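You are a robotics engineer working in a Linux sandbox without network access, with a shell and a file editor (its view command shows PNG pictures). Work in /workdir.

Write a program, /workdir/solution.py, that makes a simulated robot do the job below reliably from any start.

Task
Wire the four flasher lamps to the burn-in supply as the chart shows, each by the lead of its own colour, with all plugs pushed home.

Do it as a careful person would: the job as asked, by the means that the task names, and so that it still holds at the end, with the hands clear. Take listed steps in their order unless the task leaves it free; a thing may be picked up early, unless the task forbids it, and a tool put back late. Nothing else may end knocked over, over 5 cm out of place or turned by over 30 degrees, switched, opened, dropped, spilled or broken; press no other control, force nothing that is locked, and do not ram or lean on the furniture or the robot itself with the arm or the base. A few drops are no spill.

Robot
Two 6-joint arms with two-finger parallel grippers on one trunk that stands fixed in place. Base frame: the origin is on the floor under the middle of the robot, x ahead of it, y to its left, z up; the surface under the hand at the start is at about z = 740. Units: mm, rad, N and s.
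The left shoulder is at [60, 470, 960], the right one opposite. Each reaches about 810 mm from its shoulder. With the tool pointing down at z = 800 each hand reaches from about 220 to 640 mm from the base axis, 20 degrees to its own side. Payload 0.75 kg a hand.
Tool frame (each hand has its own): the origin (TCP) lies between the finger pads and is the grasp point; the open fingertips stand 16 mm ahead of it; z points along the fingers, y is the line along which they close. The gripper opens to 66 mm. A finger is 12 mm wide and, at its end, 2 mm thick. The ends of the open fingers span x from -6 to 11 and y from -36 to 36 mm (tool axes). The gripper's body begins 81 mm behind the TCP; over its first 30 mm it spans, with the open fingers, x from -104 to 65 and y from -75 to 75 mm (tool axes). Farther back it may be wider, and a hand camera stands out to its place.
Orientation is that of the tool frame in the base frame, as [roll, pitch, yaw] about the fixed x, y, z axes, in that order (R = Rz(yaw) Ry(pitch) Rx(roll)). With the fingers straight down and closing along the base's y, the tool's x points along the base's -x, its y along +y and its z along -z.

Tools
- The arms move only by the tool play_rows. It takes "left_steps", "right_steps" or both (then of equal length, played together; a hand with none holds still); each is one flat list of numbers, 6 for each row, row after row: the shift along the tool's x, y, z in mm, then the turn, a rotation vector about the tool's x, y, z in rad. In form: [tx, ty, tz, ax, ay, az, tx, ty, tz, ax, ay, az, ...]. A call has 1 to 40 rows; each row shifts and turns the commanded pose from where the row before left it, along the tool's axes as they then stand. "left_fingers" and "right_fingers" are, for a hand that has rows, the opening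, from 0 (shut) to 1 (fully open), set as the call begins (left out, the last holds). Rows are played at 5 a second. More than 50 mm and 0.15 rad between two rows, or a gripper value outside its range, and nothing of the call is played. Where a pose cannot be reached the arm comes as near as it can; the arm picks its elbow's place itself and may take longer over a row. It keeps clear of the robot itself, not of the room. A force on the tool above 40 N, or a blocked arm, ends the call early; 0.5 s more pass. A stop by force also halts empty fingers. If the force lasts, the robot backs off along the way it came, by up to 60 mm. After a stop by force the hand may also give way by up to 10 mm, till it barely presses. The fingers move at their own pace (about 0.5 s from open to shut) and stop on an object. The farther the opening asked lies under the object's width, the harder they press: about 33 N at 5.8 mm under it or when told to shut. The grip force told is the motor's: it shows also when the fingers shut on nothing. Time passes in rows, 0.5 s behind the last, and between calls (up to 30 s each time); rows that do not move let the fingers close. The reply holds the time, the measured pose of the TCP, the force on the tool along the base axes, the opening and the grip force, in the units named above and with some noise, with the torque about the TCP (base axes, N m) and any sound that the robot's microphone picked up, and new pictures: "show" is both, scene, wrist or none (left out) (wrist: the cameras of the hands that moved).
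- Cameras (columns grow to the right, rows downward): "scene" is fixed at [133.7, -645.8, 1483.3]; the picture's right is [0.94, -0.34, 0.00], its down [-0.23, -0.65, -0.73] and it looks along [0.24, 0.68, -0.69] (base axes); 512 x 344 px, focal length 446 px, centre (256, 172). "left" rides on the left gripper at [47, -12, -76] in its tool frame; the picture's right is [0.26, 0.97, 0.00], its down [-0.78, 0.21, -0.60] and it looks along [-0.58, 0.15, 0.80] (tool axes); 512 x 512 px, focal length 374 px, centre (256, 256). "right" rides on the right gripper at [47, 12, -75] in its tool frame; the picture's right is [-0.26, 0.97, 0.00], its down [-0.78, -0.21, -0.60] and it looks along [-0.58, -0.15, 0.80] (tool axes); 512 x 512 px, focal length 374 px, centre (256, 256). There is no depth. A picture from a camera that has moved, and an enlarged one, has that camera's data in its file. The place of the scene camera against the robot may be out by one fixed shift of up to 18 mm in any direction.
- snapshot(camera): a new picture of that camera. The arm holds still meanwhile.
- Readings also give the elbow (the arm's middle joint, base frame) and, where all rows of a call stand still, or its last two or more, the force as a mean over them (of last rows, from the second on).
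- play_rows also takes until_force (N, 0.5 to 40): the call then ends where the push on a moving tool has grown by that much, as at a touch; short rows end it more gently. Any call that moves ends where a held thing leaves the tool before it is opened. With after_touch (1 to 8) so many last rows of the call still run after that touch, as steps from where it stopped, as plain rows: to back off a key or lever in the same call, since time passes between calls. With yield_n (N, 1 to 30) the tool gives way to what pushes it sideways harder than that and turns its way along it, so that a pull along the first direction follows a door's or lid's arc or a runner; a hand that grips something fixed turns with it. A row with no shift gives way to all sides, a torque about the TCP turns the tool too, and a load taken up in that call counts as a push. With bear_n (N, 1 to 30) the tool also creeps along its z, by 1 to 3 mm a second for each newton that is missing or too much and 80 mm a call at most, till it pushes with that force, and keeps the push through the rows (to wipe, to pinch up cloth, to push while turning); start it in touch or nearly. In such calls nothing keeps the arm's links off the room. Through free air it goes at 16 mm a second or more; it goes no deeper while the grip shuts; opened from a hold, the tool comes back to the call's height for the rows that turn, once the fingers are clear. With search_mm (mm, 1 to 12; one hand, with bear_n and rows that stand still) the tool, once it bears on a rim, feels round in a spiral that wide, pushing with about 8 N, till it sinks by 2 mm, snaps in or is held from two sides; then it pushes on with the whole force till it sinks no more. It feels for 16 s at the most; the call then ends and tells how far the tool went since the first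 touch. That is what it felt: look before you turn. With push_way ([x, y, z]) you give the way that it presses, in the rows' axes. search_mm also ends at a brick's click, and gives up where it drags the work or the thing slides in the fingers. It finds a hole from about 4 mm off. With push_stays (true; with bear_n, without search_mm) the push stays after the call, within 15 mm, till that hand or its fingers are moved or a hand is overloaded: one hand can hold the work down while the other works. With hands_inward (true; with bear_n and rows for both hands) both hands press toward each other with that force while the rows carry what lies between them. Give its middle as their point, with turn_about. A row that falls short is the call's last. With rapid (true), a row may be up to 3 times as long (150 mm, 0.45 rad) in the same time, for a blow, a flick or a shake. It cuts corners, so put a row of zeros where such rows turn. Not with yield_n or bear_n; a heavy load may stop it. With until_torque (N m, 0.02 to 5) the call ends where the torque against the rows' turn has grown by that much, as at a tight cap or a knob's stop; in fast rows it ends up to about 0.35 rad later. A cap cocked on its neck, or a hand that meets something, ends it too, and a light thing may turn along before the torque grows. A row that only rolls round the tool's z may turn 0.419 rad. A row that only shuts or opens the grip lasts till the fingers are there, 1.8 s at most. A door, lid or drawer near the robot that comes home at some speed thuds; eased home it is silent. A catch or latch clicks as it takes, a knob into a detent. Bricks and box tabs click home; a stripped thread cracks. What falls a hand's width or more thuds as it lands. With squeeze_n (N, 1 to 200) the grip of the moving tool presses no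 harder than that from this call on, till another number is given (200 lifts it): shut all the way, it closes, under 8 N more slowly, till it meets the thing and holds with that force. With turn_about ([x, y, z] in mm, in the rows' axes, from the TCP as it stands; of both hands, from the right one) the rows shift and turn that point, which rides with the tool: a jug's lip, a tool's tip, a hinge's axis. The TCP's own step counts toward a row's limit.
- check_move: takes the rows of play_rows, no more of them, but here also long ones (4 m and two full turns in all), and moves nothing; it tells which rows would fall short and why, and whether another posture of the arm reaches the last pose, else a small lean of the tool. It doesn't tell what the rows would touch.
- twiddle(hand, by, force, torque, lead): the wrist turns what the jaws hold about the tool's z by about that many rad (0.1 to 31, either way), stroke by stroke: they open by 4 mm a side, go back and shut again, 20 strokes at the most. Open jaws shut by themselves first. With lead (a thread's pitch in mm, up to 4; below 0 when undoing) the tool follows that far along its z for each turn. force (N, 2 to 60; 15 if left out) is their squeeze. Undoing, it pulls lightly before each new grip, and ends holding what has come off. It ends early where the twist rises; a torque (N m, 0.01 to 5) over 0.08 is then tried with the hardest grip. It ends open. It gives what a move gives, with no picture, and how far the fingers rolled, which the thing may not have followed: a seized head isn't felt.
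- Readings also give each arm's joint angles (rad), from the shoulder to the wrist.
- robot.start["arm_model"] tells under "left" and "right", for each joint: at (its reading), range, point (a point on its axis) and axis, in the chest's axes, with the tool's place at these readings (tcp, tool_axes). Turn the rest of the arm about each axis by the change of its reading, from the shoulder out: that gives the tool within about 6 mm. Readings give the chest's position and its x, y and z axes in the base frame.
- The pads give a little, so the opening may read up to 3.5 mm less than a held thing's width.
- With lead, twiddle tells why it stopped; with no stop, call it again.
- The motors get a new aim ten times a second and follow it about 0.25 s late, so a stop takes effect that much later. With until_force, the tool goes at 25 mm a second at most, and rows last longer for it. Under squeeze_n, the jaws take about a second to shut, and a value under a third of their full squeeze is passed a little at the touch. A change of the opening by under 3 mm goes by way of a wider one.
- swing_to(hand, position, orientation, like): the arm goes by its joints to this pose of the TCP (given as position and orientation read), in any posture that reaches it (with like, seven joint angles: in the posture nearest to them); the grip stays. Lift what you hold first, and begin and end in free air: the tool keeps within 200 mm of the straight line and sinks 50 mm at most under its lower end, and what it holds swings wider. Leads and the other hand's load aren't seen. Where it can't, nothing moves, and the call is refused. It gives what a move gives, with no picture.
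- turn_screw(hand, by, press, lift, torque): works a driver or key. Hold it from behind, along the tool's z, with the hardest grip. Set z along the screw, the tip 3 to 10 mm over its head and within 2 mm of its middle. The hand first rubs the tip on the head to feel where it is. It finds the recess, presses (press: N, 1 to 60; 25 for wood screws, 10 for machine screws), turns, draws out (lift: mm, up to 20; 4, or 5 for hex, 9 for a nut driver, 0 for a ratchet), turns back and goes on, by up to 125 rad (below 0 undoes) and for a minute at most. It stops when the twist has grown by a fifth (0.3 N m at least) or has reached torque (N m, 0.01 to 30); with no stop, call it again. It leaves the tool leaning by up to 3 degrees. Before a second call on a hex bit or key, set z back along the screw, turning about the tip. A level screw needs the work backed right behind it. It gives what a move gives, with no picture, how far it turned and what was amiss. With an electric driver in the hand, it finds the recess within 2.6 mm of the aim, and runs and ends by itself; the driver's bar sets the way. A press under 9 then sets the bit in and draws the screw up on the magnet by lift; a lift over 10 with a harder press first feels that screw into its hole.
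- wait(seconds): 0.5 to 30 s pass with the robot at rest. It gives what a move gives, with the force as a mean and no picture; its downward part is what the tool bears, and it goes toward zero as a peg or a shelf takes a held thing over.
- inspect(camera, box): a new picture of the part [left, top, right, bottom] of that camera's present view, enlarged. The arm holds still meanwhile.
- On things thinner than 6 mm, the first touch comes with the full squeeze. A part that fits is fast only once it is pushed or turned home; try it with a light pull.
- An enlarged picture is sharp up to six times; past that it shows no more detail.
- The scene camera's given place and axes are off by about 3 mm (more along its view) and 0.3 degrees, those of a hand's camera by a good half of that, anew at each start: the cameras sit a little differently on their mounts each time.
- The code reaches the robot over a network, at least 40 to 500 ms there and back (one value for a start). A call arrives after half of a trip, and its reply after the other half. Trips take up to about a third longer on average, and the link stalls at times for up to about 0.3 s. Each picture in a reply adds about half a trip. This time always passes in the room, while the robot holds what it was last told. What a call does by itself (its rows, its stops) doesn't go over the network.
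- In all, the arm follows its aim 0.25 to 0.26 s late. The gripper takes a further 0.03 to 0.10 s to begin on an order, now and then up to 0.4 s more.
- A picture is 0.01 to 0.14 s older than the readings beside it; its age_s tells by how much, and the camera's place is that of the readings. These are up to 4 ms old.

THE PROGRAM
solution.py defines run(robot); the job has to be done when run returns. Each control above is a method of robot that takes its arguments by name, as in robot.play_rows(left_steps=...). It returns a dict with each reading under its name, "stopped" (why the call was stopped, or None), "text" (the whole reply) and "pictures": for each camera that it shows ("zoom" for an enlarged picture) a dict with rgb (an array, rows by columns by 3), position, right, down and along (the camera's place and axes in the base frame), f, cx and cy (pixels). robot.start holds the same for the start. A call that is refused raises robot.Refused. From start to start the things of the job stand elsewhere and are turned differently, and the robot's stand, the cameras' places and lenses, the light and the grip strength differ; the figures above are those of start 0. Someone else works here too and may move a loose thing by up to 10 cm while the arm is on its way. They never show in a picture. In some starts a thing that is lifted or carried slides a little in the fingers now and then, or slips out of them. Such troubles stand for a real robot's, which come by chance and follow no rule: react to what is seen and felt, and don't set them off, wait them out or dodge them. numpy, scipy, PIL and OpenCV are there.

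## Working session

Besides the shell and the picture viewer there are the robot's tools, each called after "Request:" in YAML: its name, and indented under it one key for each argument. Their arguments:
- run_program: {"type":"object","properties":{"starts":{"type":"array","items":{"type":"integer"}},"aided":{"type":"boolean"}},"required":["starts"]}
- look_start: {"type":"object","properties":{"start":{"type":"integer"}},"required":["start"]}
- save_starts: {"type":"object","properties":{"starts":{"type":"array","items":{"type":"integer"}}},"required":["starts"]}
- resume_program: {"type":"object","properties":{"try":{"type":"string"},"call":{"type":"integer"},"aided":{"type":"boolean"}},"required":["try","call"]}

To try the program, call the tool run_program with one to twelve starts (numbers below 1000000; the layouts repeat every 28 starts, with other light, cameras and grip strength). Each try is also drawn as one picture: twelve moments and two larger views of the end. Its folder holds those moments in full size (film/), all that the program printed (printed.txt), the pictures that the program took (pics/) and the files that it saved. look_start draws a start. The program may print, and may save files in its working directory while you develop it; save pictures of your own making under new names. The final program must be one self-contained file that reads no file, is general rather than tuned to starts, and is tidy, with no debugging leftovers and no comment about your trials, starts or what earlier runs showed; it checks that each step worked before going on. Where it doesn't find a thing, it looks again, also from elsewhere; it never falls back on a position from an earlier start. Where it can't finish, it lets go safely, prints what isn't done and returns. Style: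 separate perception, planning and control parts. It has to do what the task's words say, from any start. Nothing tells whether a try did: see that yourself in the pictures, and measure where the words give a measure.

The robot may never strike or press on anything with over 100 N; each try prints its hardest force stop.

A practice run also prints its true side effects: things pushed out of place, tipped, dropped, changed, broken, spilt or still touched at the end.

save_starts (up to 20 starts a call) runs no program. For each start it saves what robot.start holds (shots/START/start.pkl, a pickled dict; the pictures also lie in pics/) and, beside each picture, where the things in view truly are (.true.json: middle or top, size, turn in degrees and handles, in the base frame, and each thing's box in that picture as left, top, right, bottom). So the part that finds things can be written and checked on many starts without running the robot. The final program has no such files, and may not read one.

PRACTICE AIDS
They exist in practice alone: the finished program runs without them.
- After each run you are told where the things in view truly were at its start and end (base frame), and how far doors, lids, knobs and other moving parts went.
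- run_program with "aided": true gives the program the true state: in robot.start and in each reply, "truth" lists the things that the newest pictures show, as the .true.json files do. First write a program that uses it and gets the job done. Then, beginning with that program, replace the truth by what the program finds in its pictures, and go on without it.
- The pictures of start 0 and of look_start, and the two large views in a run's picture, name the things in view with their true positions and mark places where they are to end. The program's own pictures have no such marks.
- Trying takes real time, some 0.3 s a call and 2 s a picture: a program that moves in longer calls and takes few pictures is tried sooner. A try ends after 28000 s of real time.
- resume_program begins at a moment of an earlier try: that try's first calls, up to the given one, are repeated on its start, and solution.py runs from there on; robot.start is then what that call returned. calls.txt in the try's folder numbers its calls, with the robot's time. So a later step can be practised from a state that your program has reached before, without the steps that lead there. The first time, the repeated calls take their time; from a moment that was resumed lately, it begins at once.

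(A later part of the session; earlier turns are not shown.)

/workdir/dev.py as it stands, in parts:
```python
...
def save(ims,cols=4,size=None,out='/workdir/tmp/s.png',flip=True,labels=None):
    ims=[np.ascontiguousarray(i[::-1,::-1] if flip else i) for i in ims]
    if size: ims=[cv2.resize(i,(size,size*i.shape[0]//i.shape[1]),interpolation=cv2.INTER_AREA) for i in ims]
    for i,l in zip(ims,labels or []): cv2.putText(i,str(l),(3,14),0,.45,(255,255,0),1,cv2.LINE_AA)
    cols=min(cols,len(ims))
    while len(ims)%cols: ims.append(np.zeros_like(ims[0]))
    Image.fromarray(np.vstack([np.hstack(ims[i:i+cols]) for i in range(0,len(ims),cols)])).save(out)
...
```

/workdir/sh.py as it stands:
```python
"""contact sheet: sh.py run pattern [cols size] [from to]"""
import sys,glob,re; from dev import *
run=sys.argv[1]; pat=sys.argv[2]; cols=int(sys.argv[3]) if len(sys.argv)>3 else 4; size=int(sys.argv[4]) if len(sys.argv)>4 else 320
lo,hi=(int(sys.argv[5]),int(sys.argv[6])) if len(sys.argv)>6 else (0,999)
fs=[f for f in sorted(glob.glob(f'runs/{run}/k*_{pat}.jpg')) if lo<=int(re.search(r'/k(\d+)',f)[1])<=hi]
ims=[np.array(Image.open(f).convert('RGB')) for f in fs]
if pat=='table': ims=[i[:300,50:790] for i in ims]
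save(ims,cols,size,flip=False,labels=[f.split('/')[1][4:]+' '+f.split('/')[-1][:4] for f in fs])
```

Request:
run_program:
  starts: [33,39,40,41,42,43,44,45]

```text
start 33: the program ran to its end; ended at 970 s after 481 calls; force stops 0; side effects: none; picture: runs/029_start33/film.png
truly, at the start (base frame, mm): blue lead middle [246.0, 287.0, 742.0]; blue plug middle [276.0, 168.0, 746.0], turned 100.0 degrees; yellow lead middle [447.0, 332.0, 742.0]; yellow plug middle [387.0, 229.0, 746.0], turned 65.0 degrees; yellow plug middle [426.0, 208.0, 746.0], turned 61.0 degrees; green lead middle [340.0, -21.0, 742.0]; green plug middle [376.0, 97.0, 746.0], turned -114.0 degrees; green plug middle [415.0, 76.0, 746.0], turned -123.0 degrees; red lead middle [412.0, -201.0, 742.0]; red plug middle [376.0, -83.0, 746.0], turned -77.0 degrees; red plug middle [420.0, -78.0, 746.0], turned -88.0 degrees; yellow fuse middle [389.0, 485.0, 760.0], turned 0.0 degrees
truly, at the end (base frame, mm): blue lead middle [355.0, -83.0, 757.0]; blue plug middle [459.0, -200.0, 777.0], turned -171.0 degrees; blue plug middle [460.0, 33.0, 778.0], turned 119.0 degrees; yellow lead middle [371.0, 12.0, 762.0]; yellow plug middle [460.0, 121.0, 778.0], turned 94.0 degrees; yellow plug middle [460.0, -105.0, 778.0], turned 87.0 degrees; green lead middle [403.0, 136.0, 776.0]; green plug middle [460.0, 215.0, 778.0], turned -100.0 degrees; green plug middle [459.0, -10.0, 778.0], turned 10.0 degrees; red lead middle [375.0, 190.0, 759.0]; red plug middle [460.0, 77.0, 777.0], turned -90.0 degrees; red plug middle [459.0, 310.0, 778.0], turned -82.0 degrees; scrap tray middle [383.0, -400.0, 755.0], turned -90.0 degrees; thumb nut middle [398.0, -532.0, 831.0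], turned -90.0 degrees; parts holder middle [433.0, 508.0, 748.0], turned -90.0 degrees; filter guard middle [398.0, -605.0, 830.0], turned -90.0 degrees
The plug has come out of the red lead's socket on the supply.
All four lamps are wired, and all eight plugs are home.

start 39: the program ran to its end; ended at 1644 s after 641 calls; force stops 0; side effects: bi yellow lead a on the floor; bi yellow lead b on the floor; picture: runs/029_start39/film.png
truly, at the start (base frame, mm): blue lead middle [402.0, 92.0, 742.0]; blue plug middle [317.0, 3.0, 746.0], turned 62.0 degrees; blue plug middle [353.0, -21.0, 746.0], turned 63.0 degrees; yellow lead middle [479.0, 211.0, 743.0]; yellow plug middle [417.0, 111.0, 746.0], turned 60.0 degrees; yellow plug middle [454.0, 88.0, 746.0], turned 58.0 degrees; green lead middle [291.0, -233.0, 742.0]; green plug middle [296.0, -110.0, 746.0], turned -99.0 degrees; green plug middle [339.0, -120.0, 746.0], turned -109.0 degrees; red lead middle [452.0, -248.0, 742.0]; red plug middle [402.0, -135.0, 746.0], turned -70.0 degrees; red plug middle [444.0, -125.0, 746.0], turned -81.0 degrees; yellow fuse middle [439.0, 385.0, 760.0], turned 0.0 degrees; orange terminal plug middle [483.0, 385.0, 760.0], turned 90.0 degrees; timer card middle [525.0, 385.0, 769.0], turned -90.0 degrees; buzzer middle [439.0, 431.0, 761.0], turned -90.0 degrees
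truly, at the end (base frame, mm): blue lead middle [440.0, -137.0, 766.0]; blue plug middle [509.0, -67.0, 779.0], turned 44.0 degrees; blue plug middle [509.0, -299.0, 778.0], turned -94.0 degrees; green lead middle [403.0, 1.0, 760.0]; green plug middle [509.0, 115.0, 777.0], turned -170.0 degrees; green plug middle [510.0, -111.0, 778.0], turned -26.0 degrees; red lead middle [417.0, 62.0, 758.0]; red plug middle [510.0, 209.0, 778.0], turned 173.0 degrees; red plug middle [509.0, -23.0, 779.0], turned -80.0 degrees; scrap tray middle [433.0, -500.0, 755.0], turned -90.0 degrees
Trying again, as another lead lies on the green one.
The plug has come out of the yellow lead's socket on the supply.
The plug has come out of the yellow lead's socket on the lamp.
Trying again, as the yellow lead is not where it was seen.
Trying again, as the yellow lead is not where it was seen.
Not done: there is no plug in the yellow lead's socket on the supply.
Not done: there is no plug in the yellow lead's socket on the lamp.

start 40: the program ran to its end; ended at 983 s after 465 calls; force stops 0; side effects: none; picture: runs/029_start40/film.png
truly, at the start (base frame, mm): blue lead middle [326.0, 240.0, 742.0]; blue plug middle [339.0, 118.0, 746.0], turned 113.0 degrees; blue plug middle [381.0, 130.0, 746.0], turned 116.0 degrees; yellow lead middle [416.0, 139.0, 742.0]; yellow plug middle [364.0, 26.0, 746.0], turned 80.0 degrees; yellow plug middle [407.0, 17.0, 746.0], turned 74.0 degrees; green lead middle [287.0, -184.0, 742.0]; green plug middle [279.0, -60.0, 746.0], turned -93.0 degrees; green plug middle [323.0, -65.0, 746.0], turned -103.0 degrees; red lead middle [416.0, -212.0, 742.0]; red plug middle [455.0, -95.0, 746.0], turned -113.0 degrees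; red plug middle [494.0, -116.0, 746.0], turned -124.0 degrees; yellow fuse middle [439.0, 435.0, 760.0], turned 0.0 degrees; orange terminal plug middle [483.0, 435.0, 760.0], turned 90.0 degrees; timer card middle [525.0, 435.0, 769.0], turned -90.0 degrees; black knob middle [353.0, 465.0, 749.0], turned -90.0 degrees
truly, at the end (base frame, mm): blue lead middle [432.0, -115.0, 769.0]; blue plug middle [510.0, -17.0, 778.0], turned 91.0 degrees; blue plug middle [510.0, -250.0, 778.0], turned -90.0 degrees; yellow lead middle [424.0, -63.0, 764.0]; yellow plug middle [509.0, -155.0, 777.0], turned 169.0 degrees; yellow plug middle [509.0, 70.0, 777.0], turned 178.0 degrees; green lead middle [412.0, 25.0, 760.0]; green plug middle [510.0, 165.0, 778.0], turned -150.0 degrees; green plug middle [510.0, -61.0, 778.0], turned 171.0 degrees; red lead middle [406.0, 140.0, 756.0]; red plug middle [510.0, 260.0, 778.0], turned -95.0 degrees; red plug middle [510.0, 27.0, 778.0], turned 96.0 degrees; black knob middle [353.0, 465.0, 749.0], turned -90.0 degrees; orange terminal plug middle [483.0, 435.0, 760.0], turned 90.0 degrees; scrap tray middle [433.0, -450.0, 755.0], turned -90.0 degrees; buzzer middle [439.0, 481.0, 761.0], turned -90.0 degrees
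Trying again, as the fingers shut to 0.1 mm, which is not the blue lead alone.
All four lamps are wired, and all eight plugs are home.

start 41: the program ran to its end; ended at 1231 s after 596 calls; force stops 0; side effects: none; picture: runs/029_start41/film.png
truly, at the start (base frame, mm): blue lead middle [399.0, 259.0, 742.0]; blue plug middle [332.0, 156.0, 746.0], turned 71.0 degrees; blue plug middle [373.0, 139.0, 746.0], turned 74.0 degrees; yellow lead middle [393.0, 128.0, 743.0]; yellow plug middle [395.0, 7.0, 746.0], turned 100.0 degrees; yellow plug middle [438.0, 14.0, 746.0], turned 103.0 degrees; green lead middle [351.0, -97.0, 742.0]; green plug middle [304.0, 4.0, 746.0], turned -44.0 degrees; green plug middle [340.0, 29.0, 746.0], turned -66.0 degrees; red lead middle [394.0, -202.0, 742.0]; red plug middle [414.0, -80.0, 746.0], turned -105.0 degrees; red plug middle [456.0, -95.0, 746.0], turned -114.0 degrees; yellow fuse middle [439.0, 435.0, 760.0], turned 0.0 degrees; orange terminal plug middle [483.0, 435.0, 760.0], turned 90.0 degrees; timer card middle [525.0, 435.0, 769.0], turned -90.0 degrees; black knob middle [353.0, 465.0, 749.0], turned -90.0 degrees
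truly, at the end (base frame, mm): blue lead middle [405.0, -133.0, 757.0]; blue plug middle [510.0, -250.0, 778.0], turned -152.0 degrees; blue plug middle [510.0, -17.0, 778.0], turned -91.0 degrees; yellow lead middle [456.0, -36.0, 774.0]; yellow plug middle [510.0, -155.0, 778.0], turned 164.0 degrees; yellow plug middle [510.0, 71.0, 778.0], turned 179.0 degrees; green lead middle [405.0, 53.0, 758.0]; green plug middle [510.0, 165.0, 778.0], turned -173.0 degrees; green plug middle [509.0, -61.0, 777.0], turned 174.0 degrees; red lead middle [405.0, 145.0, 759.0]; red plug middle [510.0, 260.0, 778.0], turned -103.0 degrees; red plug middle [510.0, 27.0, 778.0], turned -91.0 degrees; black knob middle [353.0, 465.0, 749.0], turned -90.0 degrees; scrap tray middle [433.0, -450.0, 755.0], turned -90.0 degrees; orange terminal plug middle [483.0, 435.0, 760.0], turned 90.0 degrees; buzzer middle [439.0, 481.0, 761.0], turned -90.0 degrees
The plug has come out of the yellow lead's socket on the supply.
Pushing the plug in the yellow lead's socket on the lamp home once more.
Pushing the plug in the yellow lead's socket on the supply home once more.
Pushing the plug in the yellow lead's socket on the supply home once more.
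All four lamps are wired, and all eight plugs are home.

start 42: the program ran to its end; ended at 1102 s after 467 calls; force stops 0; side effects: none; picture: runs/029_start42/film.png
truly, at the start (base frame, mm): blue lead middle [284.0, 225.0, 742.0]; blue plug middle [304.0, 103.0, 746.0], turned 117.0 degrees; blue plug middle [346.0, 118.0, 746.0], turned 118.0 degrees; yellow lead middle [438.0, 177.0, 742.0]; yellow plug middle [433.0, 53.0, 746.0], turned 108.0 degrees; yellow plug middle [477.0, 60.0, 746.0], turned 99.0 degrees; green lead middle [337.0, -188.0, 742.0]; green plug middle [308.0, -68.0, 746.0], turned -83.0 degrees; green plug middle [352.0, -66.0, 746.0], turned -93.0 degrees; red lead middle [471.0, -135.0, 742.0]; red plug middle [402.0, -33.0, 746.0], turned -60.0 degrees; red plug middle [442.0, -15.0, 746.0], turned -71.0 degrees; yellow fuse middle [439.0, 435.0, 760.0], turned 0.0 degrees; orange terminal plug middle [483.0, 435.0, 760.0], turned 90.0 degrees; black knob middle [353.0, 465.0, 749.0], turned -90.0 degrees; timer card middle [525.0, 435.0, 769.0], turned -90.0 degrees
truly, at the end (base frame, mm): blue lead middle [405.0, -132.0, 758.0]; blue plug middle [510.0, -250.0, 778.0], turned 146.0 degrees; blue plug middle [510.0, -17.0, 778.0], turned -95.0 degrees; yellow lead middle [415.0, -30.0, 757.0]; yellow plug middle [510.0, -155.0, 778.0], turned -180.0 degrees; yellow plug middle [510.0, 71.0, 778.0], turned -125.0 degrees; green lead middle [409.0, 38.0, 758.0]; green plug middle [510.0, 165.0, 778.0], turned 174.0 degrees; green plug middle [510.0, -61.0, 778.0], turned -88.0 degrees; red lead middle [408.0, 135.0, 756.0]; red plug middle [510.0, 260.0, 778.0], turned -103.0 degrees; red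 plug middle [510.0, 27.0, 778.0], turned -91.0 degrees; black knob middle [353.0, 465.0, 749.0], turned -90.0 degrees; orange terminal plug middle [483.0, 435.0, 760.0], turned 90.0 degrees; scrap tray middle [433.0, -450.0, 755.0], turned -90.0 degrees; buzzer middle [439.0, 481.0, 761.0], turned -90.0 degrees
All four lamps are wired, and all eight plugs are home.

start 43: the program ran to its end; ended at 924 s after 431 calls; force stops 0; side effects: none; picture: runs/029_start43/film.png
truly, at the start (base frame, mm): blue lead middle [347.0, 176.0, 743.0]; blue plug middle [326.0, 54.0, 746.0], turned 89.0 degrees; blue plug middle [370.0, 56.0, 746.0], turned -91.0 degrees; yellow lead middle [383.0, 133.0, 744.0]; yellow plug middle [425.0, 9.0, 746.0], turned 160.0 degrees; yellow plug middle [458.0, 46.0, 746.0], turned -167.0 degrees; green lead middle [339.0, -252.0, 742.0]; green plug middle [293.0, -137.0, 746.0], turned -75.0 degrees; green plug middle [336.0, -128.0, 746.0], turned -85.0 degrees; red lead middle [488.0, -203.0, 742.0]; red plug middle [436.0, -103.0, 746.0], turned -42.0 degrees; red plug middle [472.0, -78.0, 746.0], turned -64.0 degrees; yellow fuse middle [439.0, 435.0, 760.0], turned 0.0 degrees; orange terminal plug middle [483.0, 435.0, 760.0], turned 90.0 degrees; timer card middle [525.0, 435.0, 769.0], turned -90.0 degrees; buzzer middle [439.0, 481.0, 761.0], turned -90.0 degrees
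truly, at the end (base frame, mm): blue lead middle [415.0, -130.0, 759.0]; blue plug middle [509.0, -250.0, 777.0], turned 112.0 degrees; blue plug middle [510.0, -17.0, 778.0], turned 90.0 degrees; yellow lead middle [420.0, -23.0, 758.0]; yellow plug middle [510.0, -155.0, 777.0], turned -130.0 degrees; yellow plug middle [509.0, 71.0, 777.0], turned 170.0 degrees; green lead middle [406.0, 41.0, 758.0]; green plug middle [510.0, 165.0, 778.0], turned 101.0 degrees; green plug middle [510.0, -61.0, 778.0], turned 145.0 degrees; red lead middle [408.0, 148.0, 754.0]; red plug middle [510.0, 260.0, 778.0], turned -91.0 degrees; red plug middle [510.0, 28.0, 778.0], turned 89.0 degrees; yellow fuse middle [439.0, 435.0, 760.0], turned 0.0 degrees; orange terminal plug middle [483.0, 435.0, 760.0], turned 90.0 degrees; scrap tray middle [433.0, -450.0, 755.0], turned -90.0 degrees; timer card middle [525.0, 435.0, 769.0], turned -90.0 degrees
All four lamps are wired, and all eight plugs are home.

start 44: the program ran to its end; ended at 1052 s after 493 calls; force stops 0; side effects: none; picture: runs/029_start44/film.png
truly, at the start (base frame, mm): blue lead middle [323.0, 228.0, 742.0]; blue plug middle [266.0, 119.0, 746.0], turned 80.0 degrees; blue plug middle [308.0, 106.0, 746.0], turned 79.0 degrees; yellow lead middle [447.0, 339.0, 742.0]; yellow plug middle [396.0, 238.0, 746.0], turned 35.0 degrees; yellow plug middle [433.0, 214.0, 746.0], turned 87.0 degrees; green lead middle [361.0, -143.0, 742.0]; green plug middle [310.0, -30.0, 746.0], turned -77.0 degrees; red lead middle [352.0, -205.0, 744.0]; red plug middle [372.0, -84.0, 746.0], turned 72.0 degrees; red plug middle [413.0, -96.0, 746.0], turned 68.0 degrees; scrap tray middle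 [383.0, -400.0, 755.0], turned -90.0 degrees; wiring chart middle [727.0, 48.0, 873.0], turned -93.0 degrees
truly, at the end (base frame, mm): blue lead middle [363.0, -61.0, 758.0]; blue plug middle [460.0, -200.0, 777.0], turned -174.0 degrees; blue plug middle [460.0, 33.0, 778.0], turned -91.0 degrees; yellow lead middle [377.0, 49.0, 760.0]; yellow plug middle [459.0, -105.0, 777.0], turned 92.0 degrees; yellow plug middle [460.0, 121.0, 777.0], turned 163.0 degrees; green lead middle [355.0, 96.0, 756.0]; green plug middle [460.0, 215.0, 778.0], turned -103.0 degrees; green plug middle [459.0, -11.0, 777.0], turned 101.0 degrees; red lead middle [386.0, 187.0, 760.0]; red plug middle [460.0, 77.0, 778.0], turned -92.0 degrees; red plug middle [460.0, 310.0, 778.0], turned -90.0 degrees; scrap tray middle [383.0, -400.0, 755.0], turned -90.0 degrees; orange terminal plug middle [433.0, 485.0, 760.0], turned 90.0 degrees; timer card middle [475.0, 485.0, 769.0], turned -90.0 degrees; black knob middle [303.0, 515.0, 749.0], turned -90.0 degrees
All four lamps are wired, and all eight plugs are home.

start 45: the program ran to its end; ended at 853 s after 387 calls; force stops 0; side effects: none; picture: runs/029_start45/film.png
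truly, at the start (base frame, mm): blue lead middle [335.0, 151.0, 742.0]; blue plug middle [299.0, 33.0, 746.0], turned 90.0 degrees; blue plug middle [343.0, 28.0, 746.0], turned 90.0 degrees; yellow lead middle [457.0, 136.0, 742.0]; yellow plug middle [395.0, 35.0, 746.0], turned 64.0 degrees; yellow plug middle [433.0, 13.0, 746.0], turned 60.0 degrees; green lead middle [309.0, -196.0, 742.0]; green plug middle [293.0, -74.0, 746.0], turned -89.0 degrees; green plug middle [336.0, -76.0, 746.0], turned -99.0 degrees; red lead middle [401.0, -210.0, 742.0]; red plug middle [423.0, -89.0, 746.0], turned -105.0 degrees; red plug middle [464.0, -104.0, 746.0], turned -116.0 degrees; yellow fuse middle [439.0, 435.0, 760.0], turned 0.0 degrees; orange terminal plug middle [483.0, 435.0, 760.0], turned 90.0 degrees; timer card middle [525.0, 435.0, 769.0], turned -90.0 degrees; black knob middle [353.0, 465.0, 749.0], turned -90.0 degrees
truly, at the end (base frame, mm): blue lead middle [405.0, -133.0, 757.0]; blue plug middle [510.0, -250.0, 777.0], turned 111.0 degrees; blue plug middle [510.0, -17.0, 778.0], turned -94.0 degrees; yellow lead middle [433.0, 2.0, 758.0]; yellow plug middle [510.0, -155.0, 778.0], turned -163.0 degrees; yellow plug middle [509.0, 71.0, 777.0], turned 157.0 degrees; green lead middle [403.0, 52.0, 759.0]; green plug middle [510.0, 165.0, 778.0], turned -100.0 degrees; green plug middle [510.0, -61.0, 778.0], turned 125.0 degrees; red lead middle [437.0, 134.0, 763.0]; red plug middle [510.0, 260.0, 777.0], turned -97.0 degrees; red plug middle [510.0, 27.0, 778.0], turned -95.0 degrees; black knob middle [353.0, 465.0, 749.0], turned -90.0 degrees; scrap tray middle [433.0, -450.0, 755.0], turned -90.0 degrees; parts holder middle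 [483.0, 458.0, 748.0], turned -90.0 degrees; thumb nut middle [448.0, -582.0, 831.0], turned -90.0 degrees
All four lamps are wired, and all eight plugs are home.
```

```bash
cd /workdir; grep -v "^   push\|^miss\|^room\|^overlaps\|^tasks\|^   before" runs/029_start39/log.txt | cut -c1-220 | head -120
```

```text
survey 206 [135  74 112  45  11 126 116  91  70  39] 4 ['red', 'yellow', 'green', 'blue']
survey 484 [217 104 201  69  14 177 168 147 104  69  27 191  10 218 154   5  82  96 177  54] 4 ['red', 'yellow', 'green', 'blue']
depths 
== k1 call 36 t 129 y(-76,122,-122|0.91) y(-113,146,-122|0.86) r(-81,-66,105|0.91) r(-124,-77,105|0.90) b(-177,14,-124|0.88) b(-213,38,-124|0.85) g(-181,-62,78|0.86) g(-223,-52,77|0.82)
MOVE red [-81.1 -66.4   2.9] ('red', 'body', 'right') 0.9 -> supply cost 1.5
hover 0.98 [-1.5  0.4  2.2] 5.02 [ 2.3 -0.4 -0. ]
again [-0.9 -1.5  3.2]
grip 11.9
sight 0.98 [ 0.5  0.5 -2. ] [-0.   1.7  0.6] hole [ 0.  -0.1  0.5] roll 0.2
depths rs -0.5(0.0)
== k4 call 70 t 212 y(-113,146,-122|0.95) y(-76,122,-122|0.93) r(-170,-25,86|0.95) b(-177,14,-124|0.97) b(-213,38,-124|0.96) g(-223,-52,77|0.92) g(-181,-62,78|0.90)
MOVE red [-169.8  -25.1    4.4] ('red', 'body', 'right') 0.1 -> (array([-183.,  150.,    6.]), 60) cost 2.1
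hover 0.99 [-0.5  0.2  0.5] 4.8 [0.9 1.8 0. ]
grip 11.2
depths rs -0.4(-0.1)
== k6 call 91 t 256 y(-113,146,-122|0.96) y(-76,122,-122|0.92) r(-185,152,69|1.00) b(-177,14,-124|0.94) b(-213,38,-123|0.94) g(-224,-53,78|0.73) g(-183,-63,76|0.63)
MOVE red [-185.3  152.1    3.4] ('red', 'body', 'left') 0.0 -> lamp cost 0.2
hover 0.85 [-1.3 -0.3  1.6] 4.9 [-0.6  0.3 -0. ]
grip 10.9
sight 0.91 [-0.2 -0.6 -1.3] [ 0.   1.5 -1.2] hole [ 0.   0.2 -0.1] roll 0.0
depths rs -0.4(0.0) rl 0.9(0.0)
== k9 call 124 t 324 y(-113,146,-122|0.92) y(-75,122,-122|0.92) b(-180,105,-145|0.88) b(-158,78,-132|0.80) g(-182,-63,76|0.88) g(-223,-52,77|0.87)
MOVE yellow [-75.4 122.4   3.8] ('yellow', 'body', 'left') 0.5 -> (array([-157.,   15.,    6.]), -60) cost 3.2
hover 0.99 [-0.9  0.2  1.5] 5.26 [-1.7  0.1 -0. ]
again [-1.6  1.3 -1.4]
grip 11.0
depths rs -0.5(0.1) rl 1.4(-0.2)
== k11 call 146 t 368 y(-166,18,-93|0.93) y(-107,137,-77|0.80) b(-180,105,-143|0.97) b(-155,79,-132|0.74) g(-183,-63,77|0.92) g(-223,-52,77|0.92)
MOVE yellow [-166.1   18.2    4.1] ('yellow', 'body', 'left') 0.0 -> supply cost 0.5
hover 0.98 [-0.6  0.4  0.7] 4.82 [-0.3 -7.6  0. ]
grip 11.0
sight 0.96 [ 0.5 -0.3 -1.7] [ 0.   2.6 -0.3] hole [ 0.   0.1 -0.1] roll -0.2
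depths rs -0.1(-0.1) rl 1.8(-0.2) ys -0.3(0.0)
== k14 call 179 t 442 y(-106,135,-67|0.94) b(-180,105,-143|0.96) b(-156,79,-134|0.87) g(-183,-63,77|0.91) g(-223,-52,78|0.88)
MOVE green [-182.5  -62.8    3.4] ('green', 'body', 'right') 0.2 -> (array([-144.,  -30.,    6.]), 80) cost 2.4
hover 0.91 [-1.3 -0.1  1.8] 5.1 [3.6 2.3 0.1]
grip 10.9
depths rs -0.4(0.2) rl 1.7(0.1) ys -0.6(0.1)
== k16 call 200 t 480 y(-106,135,-68|0.96) b(-179,105,-143|0.93) b(-157,79,-134|0.84) g(-144,-29,82|0.93) g(-223,-52,78|0.90)
MOVE yellow [-105.8  135.3    4.6] ('yellow', 2.0, 'left') 3.1 -> (array([-131.,   15.,    6.]), -20) cost 5.0
hover cable [-0.  -1.5  0. ]
grip 1.9
depths rs -0.5(0.3) rl 1.2(0.6) ys -0.7(0.2)
== k18 call 221 t 529 y(-136,84,31|0.93) b(-172,96,-137|0.96) b(-132,66,-122|0.85) g(-144,-29,82|0.92) g(-223,-52,78|0.91)
MOVE yellow [-136.    83.9    4.4] ('yellow', 2.0, 'right') 2.8 -> (array([-183.,   15.,    6.]), 0) cost 4.6
hover cable [0. 0. 0.]
grip 1.4
depths rs -0.6(0.3) rl 1.4(0.4) ys -0.8(0.3)
== k20 call 242 t 575 y(-186,6,5|0.90) b(-132,65,-122|0.88) b(-172,95,-137|0.79) g(-145,-30,83|0.94) g(-223,-53,78|0.91)
MOVE yellow [-185.9    5.8    2.2] ('yellow', 'body', 'right') 0.0 -> lamp cost 0.0
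hover 1.0 [-1.4  1.1  2.5] 5.03 [-45.9  -1.9   0.8]
grip 13.0
sight 0.79 [ 0.7  0.3 -0.5] [-0.   0.   0.4] hole [ 0.  -0.2 -0.1] roll 0.0
depths rs -0.5(0.2) rl 1.5(0.2) ys -0.5(0.1) yl 1.8(0.0)
== k23 call 280 t 682 b(-123,55,-121|0.52) b(-135,50,-118|0.00) g(-144,-30,82|0.89) g(-223,-53,78|0.86)
MOVE blue [-122.7   54.7    3.5] ('blue', 2.0, 'left') 2.8 -> (array([-196.,  -30.,    6.]), -80) cost 5.3
hover cable [0. 0. 0.]
grip 1.9
depths rs -0.5(0.2) rl 1.2(0.6) ys -0.8(0.3) yl 1.6(0.1)
== k25 call 301 t 731 b(-158,-3,-34|0.88) b(-120,16,-36|0.85) g(-224,-52,80|0.90) g(-145,-34,82|0.90)
MOVE blue [-120.3   16.4    3.3] ('blue', 'body', 'right') 0.6 -> supply cost 0.7
hover 0.76 [-0.9 -0.1  2.1] 5.46 [ 0.3 -1.4 -0. ]
grip 11.3
sight 0.95 [ 0.9 -0.4 -0.8] [-0.1 -3.  -2. ] hole [0.  0.1 0.2] roll 0.0
depths rs -0.6(0.3) rl 1.3(0.4) ys -0.6(0.2) yl 1.5(0.3) bs -1.1(0.0)
== k28 call 333 t 790 b(-163,-21,-10|0.69) g(-224,-52,80|0.90) g(-156,-34,91|0.79)
MOVE blue [-163.1  -21.4    4.4] ('blue', 1, 'right') 2.0 -> (array([ -92., -195.,    6.]), 0) cost 4.2
hover cable [0. 0. 0.]
grip 5.1
depths rs -0.3(0.1) rl 1.7(0.0) ys -0.4(0.1) yl 1.6(0.1) bs -0.4(-0.3)
== k30 call 354 t 836 b(-117,-162,-58|0.95) g(-155,-36,88|0.93) g(-224,-52,81|0.91)
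MOVE blue [-116.7 -161.9    2.9] ('blue', 'body', 'right') 0.4 -> lamp cost 0.6
hover 0.81 [-1.  -0.2  2.4] 5.36 [ 2.  -4.3 -0.1]
grip 11.4
sight 0.89 [ 0.6  0.5 -1.1] [-0.   2.2  0.6] hole [ 0.  -0.5  0.4] roll -0.1
depths rs -0.4(0.1) rl 1.6(0.2) ys -0.6(0.2) yl 1.7(0.1) bs -0.5(0.1) bl 1.6(0.0)
== k33 call 386 t 900 g(-224,-53,80|0.84) g(-155,-35,89|0.78)
MOVE green [-223.9  -52.8    3.8] ('green', 'body', 'right') 0.2 -> (array([-196.,  105.,    6.]), 80) cost 2.6
hover 0.91 [-0.4  0.2  1.3] 5.09 [2.2 1.5 0. ]
again [-0.4 -1.6 -1.6]
grip 11.0
depths rs -0.5(0.2) rl 1.3(0.5) ys -0.7(0.3) yl 1.6(0.2) bs -0.5(0.1) bl 1.8(-0.1)
== k35 call 408 t 933 g(-118,-45,63|0.94) g(-194,107,77|0.86)
MOVE green [-193.9  106.8    3.3] ('green', 'body', 'left') 0.3 -> lamp cost 0.5
hover 0.82 [-1.7 -0.1  1.5] 4.74 [-0.2 -0.1  0. ]
grip 10.8
sight 0.79 [ 1.1 -0.5 -1. ] [ 0.   1.  -0.7] hole [ 0.   0.2 -0.2] roll 0.0
depths rs -0.1(-0.0) rl 1.8(0.0) ys -0.3(-0.0) yl 1.8(0.0) bs -0.8(0.3) bl 2.4(-0.3) gl 1.6(0.0)
== k38 call 441 t 989 g(-87,-92,-47|0.70)
MOVE green [-86.6 -92.2   2.9] ('green', 'body', 'right') 6.9 -> supply cost 7.1
hover 0.69 [-0.8 -0.   2.4] 5.34 [ 1.8 -0.8 -0. ]
PRINT Trying again, as another lead lies on the green one.
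depths rs -0.2(0.0) rl 1.7(0.1) ys -0.3(0.0) yl 1.7(0.1) bs -0.7(0.3) bl 2.0(0.2) gl 1.5(0.1)
== k40 call 454 t 1008 g(-86,-92,-47|0.76)
MOVE green [-86.3 -91.6   2.9] ('green', 1.0, 'right') 4.5 -> (array([-183.,   45.,    6.]), 0) cost 6.8
hover cable [ 0.  -1.5  0. ]
grip 2.0
   !! 466 {'heard': 'pop, pop'}
   !! 467 {'heard': 'thud, thud'}
socket yellow supply 0.0
PRINT The plug has come out of the yellow lead's socket on the supply.
socket yellow lamp 0.0
PRINT The plug has come out of the yellow lead's socket on the lamp.
depths rs -0.9(0.8) rl 1.2(0.6) bs -1.7(1.3) bl 1.0(1.2) gl 1.1(0.4)
== k42 call 481 t 1096 g(-143,-25,-64|0.90)
MOVE green [-143.4  -24.6    2.8] ('green', 'body', 'right') 0.3 -> supply cost 0.5
hover 0.77 [-1.6  0.2  2.3] 5.04 [ 1.9 -0.1 -0. ]
grip 11.1
sight 0.8 [ 0.9  0.3 -1.6] [-0.   1.3  0.2] hole [ 0.  -0.1  0.2] roll 0.0
depths rs -0.9(0.7) rl 1.3(0.5) bs -1.6(1.2) bl 0.9(1.3) gl 1.1(0.4) gs -0.9(0.0)
== k45 call 519 t 1174 y(-6,334,0|0.45) y(-274,335,176|0.54)
MOVE yellow [-273.9  335.4    2. ] ('yellow', 'body', 'left') 1.0 -> supply cost 1.7
hover 0.18 [-2.3  2.5  3.5] 5.59 [-12.   11.7  -1.2]
PRINT Trying again, as the yellow lead is not where it was seen.
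depths rs -0.7(0.6) rl 1.0(0.8) bs -1.9(1.4) bl 1.1(1.1) gl 1.1(0.5) gs -1.2(0.1)
== k47 call 538 t 1212 
depths rs -0.8(0.7) rl 1.1(0.7) bs -1.8(1.3) bl 1.2(1.0) gl 1.0(0.5) gs -1.1(0.1)
== k48 call 552 t 1243 
depths rs -0.7(0.6) rl 1.3(0.5) bs -1.7(1.2) bl 1.2(1.0) gl 1.2(0.3) gs -0.9(0.0)
== k49 call 566 t 1276 
```

```bash
cd /workdir && python sh.py 029_start39 table 5 380 && ls runs/029_start39 | grep table.jpg | tr '\n' ' '
```

```text
k001_table.jpg k004_table.jpg k006_table.jpg k009_table.jpg k011_table.jpg k014_table.jpg k016_table.jpg k018_table.jpg k020_table.jpg k023_table.jpg k025_table.jpg k028_table.jpg k030_table.jpg k033_table.jpg k035_table.jpg k038_table.jpg k040_table.jpg k042_table.jpg k045_table.jpg k047_table.jpg k048_table.jpg k049_table.jpg k050_table.jpg k052_table.jpg k053_table.jpg k054_table.jpg k055_table.jpg 
```

View /workdir/tmp/s.png

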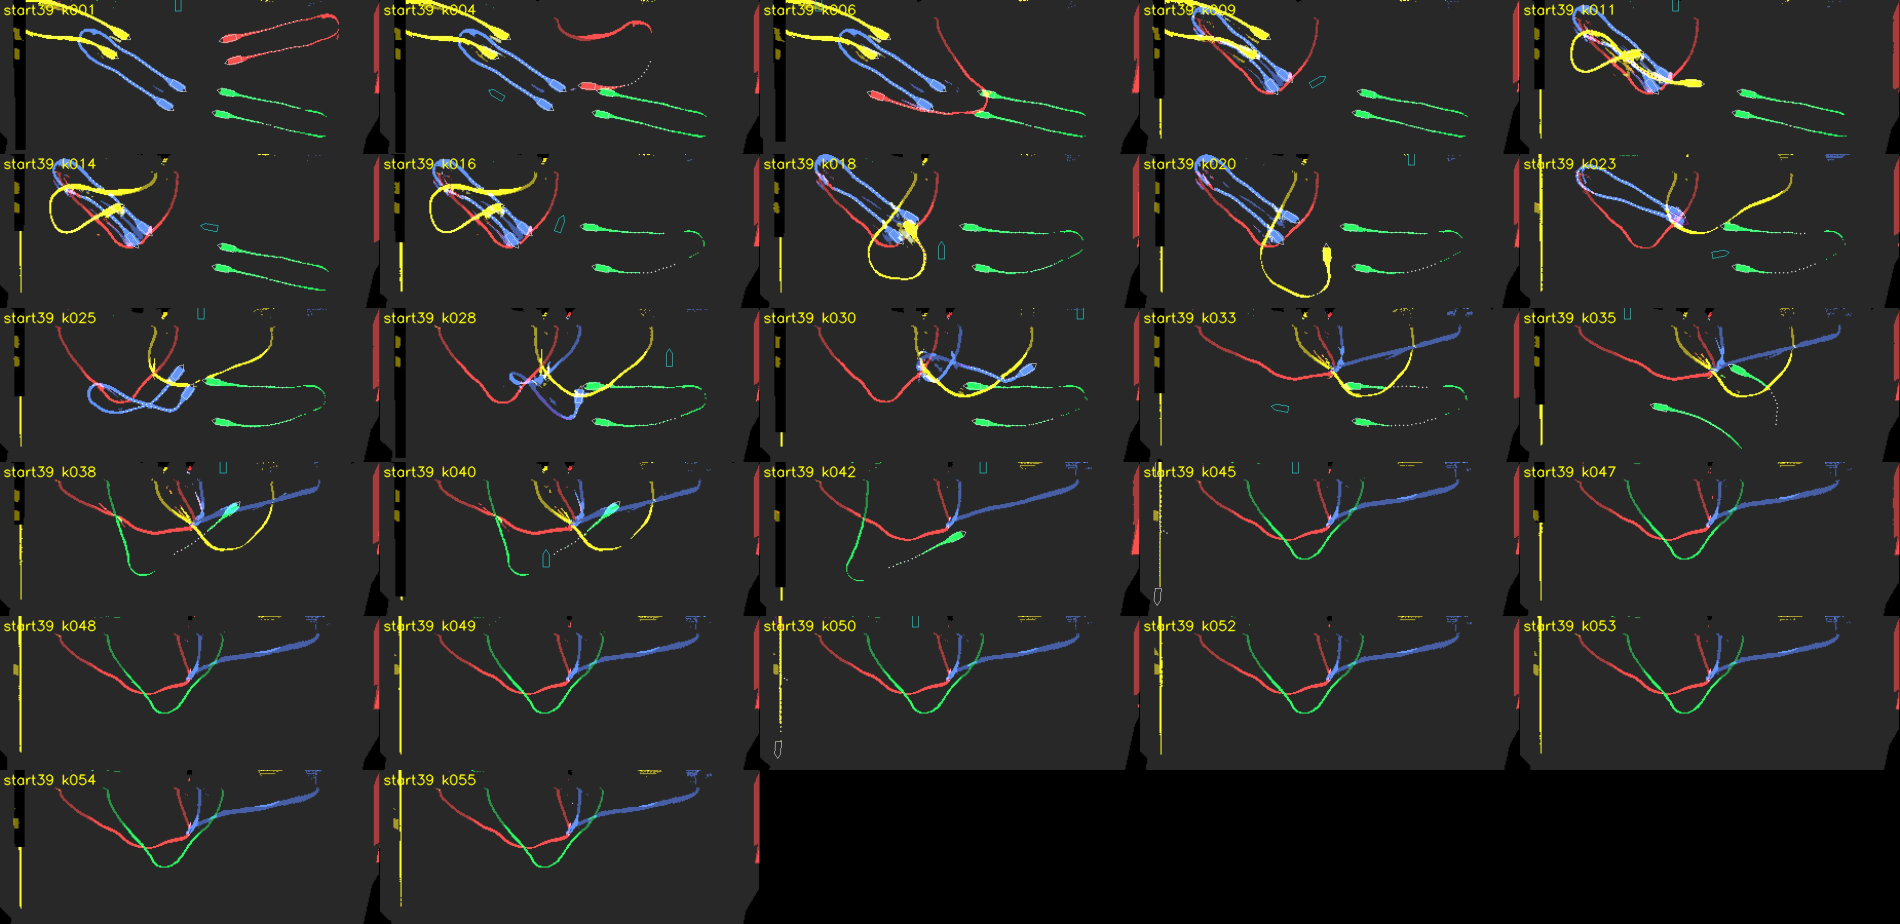

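```bash
cd /workdir && sed -n '454,470p' runs/029_start39/calls.txt | cut -c1-260; awk '/== k40 /,/== k42 /' runs/029_start39/log.txt | cut -c1-200; ls runs/029_start39/film | head -20; python - <<'EOF'
from PIL import Image
import glob
fs=['runs/029_start39/k039_hover.jpg','runs/029_start39/k041_hover.jpg','runs/029_start39/k040_table.jpg']
ims=[Image.open(f).convert('RGB') for f in fs]
ims=[i.resize((int(i.width*520/i.height),520)) for i in ims]
W=sum(i.width for i in ims); o=Image.new('RGB',(W,520)); x=0
for i in ims: o.paste(i,(x,0)); x+=i.width
o.save('tmp/s.png')
EOF
```

```text
454 1038.5 s play_rows
455 1047.5 s play_rows
456 1047.8 s inspect
457 1049.3 s play_rows
458 1050.5 s play_rows
459 1051.9 s play_rows
460 1053.5 s play_rows
461 1055.7 s play_rows
462 1058.3 s play_rows
463 1060.3 s play_rows
464 1063.5 s play_rows
465 1069.7 s play_rows
466 1071.9 s play_rows
467 1076.2 s play_rows
468 1076.5 s snapshot
469 1078.9 s play_rows
470 1081.0 s play_rows
== k40 call 454 t 1008 g(-86,-92,-47|0.76)
MOVE green [-86.3 -91.6   2.9] ('green', 1.0, 'right') 4.5 -> (array([-183.,   45.,    6.]), 0) cost 6.8
hover cable [ 0.  -1.5  0. ]
room [24.  17.5] 0.0
miss [-0.8  0.8  0.9] 0.0
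grip 2.0
   !! 466 {'heard': 'pop, pop'}
   !! 467 {'heard': 'thud, thud'}
socket yellow supply 0.0
PRINT The plug has come out of the yellow lead's socket on the supply.
socket yellow lamp 0.0
PRINT The plug has come out of the yellow lead's socket on the lamp.
depths rs -0.9(0.8) rl 1.2(0.6) bs -1.7(1.3) bl 1.0(1.2) gl 1.1(0.4)
overlaps {'r<g': 8, 'r<b': 4}
tasks [(2.5, 'g', -143, 's')]
== k42 call 481 t 1096 g(-143,-25,-64|0.90)
00_0s.png
01_45s.png
02_111s.png
03_174s.png
04_252s.png
05_358s.png
06_575s.png
07_798s.png
08_988s.png
09_1163s.png
10_1441s.png
11_1644s.png
```

View /workdir/tmp/s.png

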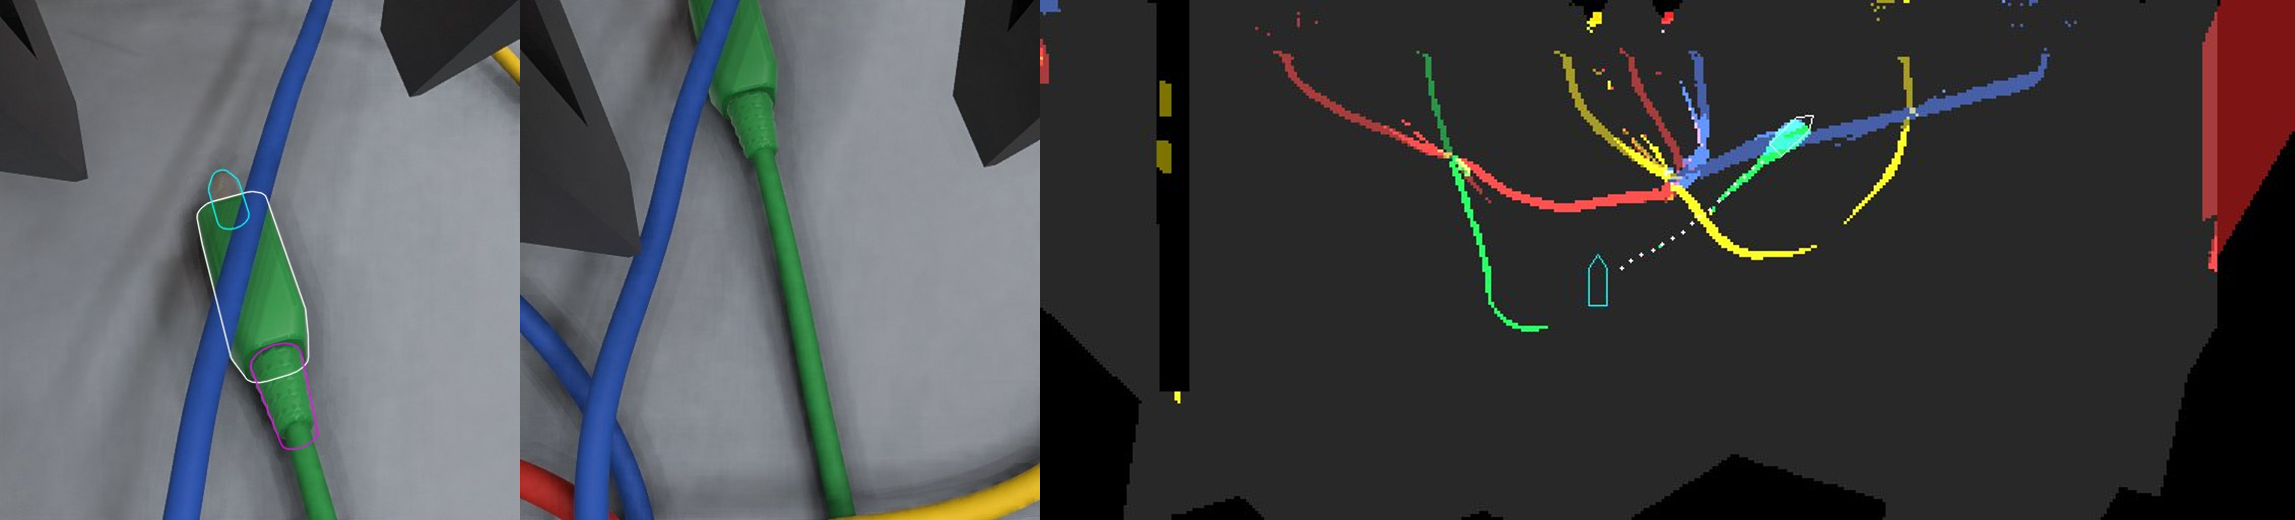

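```bash
cd /workdir && grep -B12 -A3 "heard" runs/029_start33/log.txt | grep -v "^   push\|^tasks\|^depths"| cut -c1-200; echo ------; awk '/^MOVE/{m=$0} /heard|PRINT|STOP|BLOCKED/{print m; print}' runs/029_start41/log.txt | cut -c1-200; echo; for r in runs/026* runs/027* runs/028* runs/029*; do echo -n "$(basename $r):$(grep -c 'heard' $r/log.txt)/$(grep -c 'has come out' $r/log.txt)/$(grep -c 'hangs' $r/log.txt)/$(grep -c '^MOVE' $r/log.txt) "; done; grep "^overlaps" runs/029_start39/log.txt | sed -n 14,18p
```

```text
room [24. 24.] 0.0
miss [-0.7  0.4 -0.3] 0.0
grip 10.9
overlaps {'r<b': 50, 'g<r': 4, 'g<b': 4, 'b<r': 2}
== k18 call 221 t 465 y(-152,208,-100|0.80) y(-134,223,-97|0.78) r(-29,23,-9|0.96) b(-270,101,-164|0.93) b(-137,-59,-91|0.83)
MOVE red [-28.7  23.5   4.6] ('red', 'body', 'left') 0.8 -> lamp cost 1.0
hover 0.84 [ 0.5 -0.2  0.8] 5.42 [-0.1 -0.5  0. ]
room [24. 24.] 0.0
miss [-0.   1.   0.3] 0.0
grip 10.9
   !! 229 {'heard': 'pop'}
sight 0.73 [ 1.1  0.1 -0.9] [ 0.  -0.6  0. ] hole None roll 0.2
sight 0.72 [ 0.5 -0.1 -0.4] [-0.  -0.  -0.3] hole [0.  2.5 0.7] roll 0.2
   before [-1.4 -0.6  0.8]
------
MOVE red [-104.6  -70.6    5.4] ('red', 'body', 'right') 0.2 -> (array([-222.,   60.,    6.]), 40) cost 3.0
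   !! 196 {'heard': 'pop'}
MOVE red [-104.6  -70.6    5.4] ('red', 'body', 'right') 0.2 -> (array([-222.,   60.,    6.]), 40) cost 3.0
PRINT The plug has come out of the yellow lead's socket on the supply.
MOVE red [-104.6  -70.6    5.4] ('red', 'body', 'right') 0.2 -> (array([-222.,   60.,    6.]), 40) cost 3.0
PRINT Pushing the plug in the yellow lead's socket on the lamp home once more.
MOVE green [-140.7  126.4    5.1] ('green', 'body', 'left') 0.0 -> lamp cost 0.3
PRINT Pushing the plug in the yellow lead's socket on the supply home once more.
MOVE green [-140.7  126.4    5.1] ('green', 'body', 'left') 0.0 -> lamp cost 0.3
PRINT Pushing the plug in the yellow lead's socket on the supply home once more.
MOVE green [-140.7  126.4    5.1] ('green', 'body', 'left') 0.0 -> lamp cost 0.3
PRINT All four lamps are wired, and all eight plugs are home.

026_start19:1/1/0/17 026_start20:0/0/0/27 026_start24:1/1/0/19 026_start25:1/1/0/16 026_start27:0/0/0/16 026_start29:0/0/0/11 026_start30:0/0/0/15 026_start31:1/1/0/23 026_start35:0/0/0/13 026_start50:0/0/0/13 026_start51:0/0/0/12 026_start54:0/0/0/11 027_start32:1/1/0/14 027_start36:1/1/0/17 027_start47:1/1/0/14 027_start48:0/0/0/17 027_start52:0/0/0/16 027_start59:1/1/0/15 028_start33:0/0/0/140 028_start34:0/0/0/14 028_start37:0/0/0/12 028_start38:0/0/0/16 028_start60:0/0/0/13 028_start64:0/0/0/12 028_start75:0/0/0/13 028_start87:0/0/0/16 029_start33:1/1/0/15 029_start39:2/2/0/20 029_start40:0/0/0/16 029_start41:1/1/0/18 029_start42:0/0/0/16 029_start43:0/0/0/14 029_start44:0/0/0/17 029_start45:0/0/0/12 overlaps {'r<b': 2, 'y<r': 11, 'y<g': 12, 'y<b': 9, 'g<y': 28}
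overlaps {'r<b': 2, 'y<r': 9, 'y<b': 3, 'g<y': 10, 'b<r': 1}
overlaps {'r<g': 15, 'r<b': 1, 'y<r': 12, 'y<b': 5, 'g<y': 1, 'g<b': 16, 'b<r': 10}
overlaps {'r<g': 15, 'r<b': 3, 'y<r': 10, 'y<b': 10, 'g<b': 13, 'b<r': 5}
overlaps {'r<g': 8, 'r<b': 4}
```

```bash
cd /workdir && for r in runs/024* runs/026* runs/027* runs/028* runs/029*; do awk -v r=$(basename $r) '/^== /{k=$2; c=$4} /^MOVE/{m=$0} /once more/{m="SECURE"} /heard/{print r,k,"+"$2-c,$4,$5,"|",m} /has come out/{print "      ",$0}' $r/log.txt; done | cut -c1-190 | sed 's/PRINT The plug has come out of the//; s/array//'
```

```text
024_start4 k26 +8 'pop', 'stopped | MOVE blue [-73.6  61.4   3.9] ('blue', 'body', 'right') 9.0 -> lamp cost 9.1
        yellow lead's socket on the supply.
024_start4 k32 +8 'pop'}  | MOVE blue [-97.6 -84.    6.9] ('blue', 'body', 'right') 5.3 -> lamp cost 5.4
        blue lead's socket on the supply.
024_start8 k14 +8 'pop'}  | MOVE yellow [-93.1  46.1   4. ] ('yellow', 2.0, 'left') 3.1 -> (([-157.,  -30.,    6.]), 0) cost 5.1
        red lead's socket on the lamp.
024_start8 k69 +7 'thud'}  | MOVE blue [-56.3 250.4   6. ] ('blue', 2.0, 'left') 13.3 -> (([-105.,  165.,    6.]), 40) cost 17.5
026_start19 k32 +13 'pop'}  | MOVE blue [-87.5  31.8   5.2] ('blue', 1.0, 'right') 3.4 -> (([ -66., -105.,    6.]), 0) cost 5.9
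        green lead's socket on the supply.
026_start24 k40 +8 'pop'}  | MOVE green [-86.8 111.9   6.7] ('green', 'body', 'left') 4.8 -> supply cost 5.6
        green lead's socket on the lamp.
026_start25 k34 +9 'pop'}  | MOVE blue [-170.8   -2.2    5.7] ('blue', 2.0, 'left') 4.8 -> (([-105.,  -75.,    6.]), -20) cost 6.8
        green lead's socket on the lamp.
026_start31 k42 +9 'pop'}  | MOVE green [-206.5  -31.4    5.7] ('green', 5.0, 'right') 9.2 -> (([-209.,   90.,    6.]), 100) cost 12.8
        yellow lead's socket on the supply.
027_start32 k35 +74 'pop'}  | SECURE
        blue lead's socket on the supply.
027_start36 k40 +25 'pop', 'stopped | MOVE green [-102.4 -158.     9.2] ('green', 'body', 'left') 5.4 -> supply cost 6.2
        blue lead's socket on the lamp.
027_start47 k36 +109 'pop'}  | SECURE
        green lead's socket on the lamp.
027_start59 k38 +10 'pop'}  | SECURE
        red lead's socket on the supply.
029_start33 k18 +8 'pop'}  | MOVE red [-28.7  23.5   4.6] ('red', 'body', 'left') 0.8 -> lamp cost 1.0
        red lead's socket on the supply.
029_start39 k40 +12 'pop, pop'} | MOVE green [-86.3 -91.6   2.9] ('green', 1.0, 'right') 4.5 -> (([-183.,   45.,    6.]), 0) cost 6.8
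029_start39 k40 +13 'thud, thud'} | MOVE green [-86.3 -91.6   2.9] ('green', 1.0, 'right') 4.5 -> (([-183.,   45.,    6.]), 0) cost 6.8
        yellow lead's socket on the supply.
        yellow lead's socket on the lamp.
029_start41 k14 +12 'pop'}  | MOVE red [-104.6  -70.6    5.4] ('red', 'body', 'right') 0.2 -> (([-222.,   60.,    6.]), 40) cost 3.0
        yellow lead's socket on the supply.
```

```bash
cd /workdir && cat > t_pairs.py <<'EOF'
import sys,glob
from PIL import Image,ImageDraw
ims=[]
for a in sys.argv[1:]:
    r,k=a.split(':'); fs=sorted(glob.glob(f'runs/{r}/k*_table.jpg')); i=fs.index(f'runs/{r}/k{int(k):03d}_table.jpg')
    for f in fs[i:i+2]:
        im=Image.open(f).convert('RGB'); w,h=im.size; im=im.crop((int(w*.1),0,int(w*.9),int(h*.85))); im=im.resize((480,int(480*im.height/im.width)))
        ImageDraw.Draw(im).text((2,im.height-12),r+f[-15:-10],fill='white'); ims.append(im)
w,h=ims[0].size; o=Image.new('RGB',(w*4,h*((len(ims)+3)//4)))
for i,im in enumerate(ims): o.paste(im,(i%4*w,i//4*h))
o.save('tmp/s.png')
EOF
python t_pairs.py 029_start41:14 026_start19:32 029_start33:18 026_start24:40 026_start25:34 026_start31:42 024_start8:14 027_start36:40
```

```text
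(no output)
```

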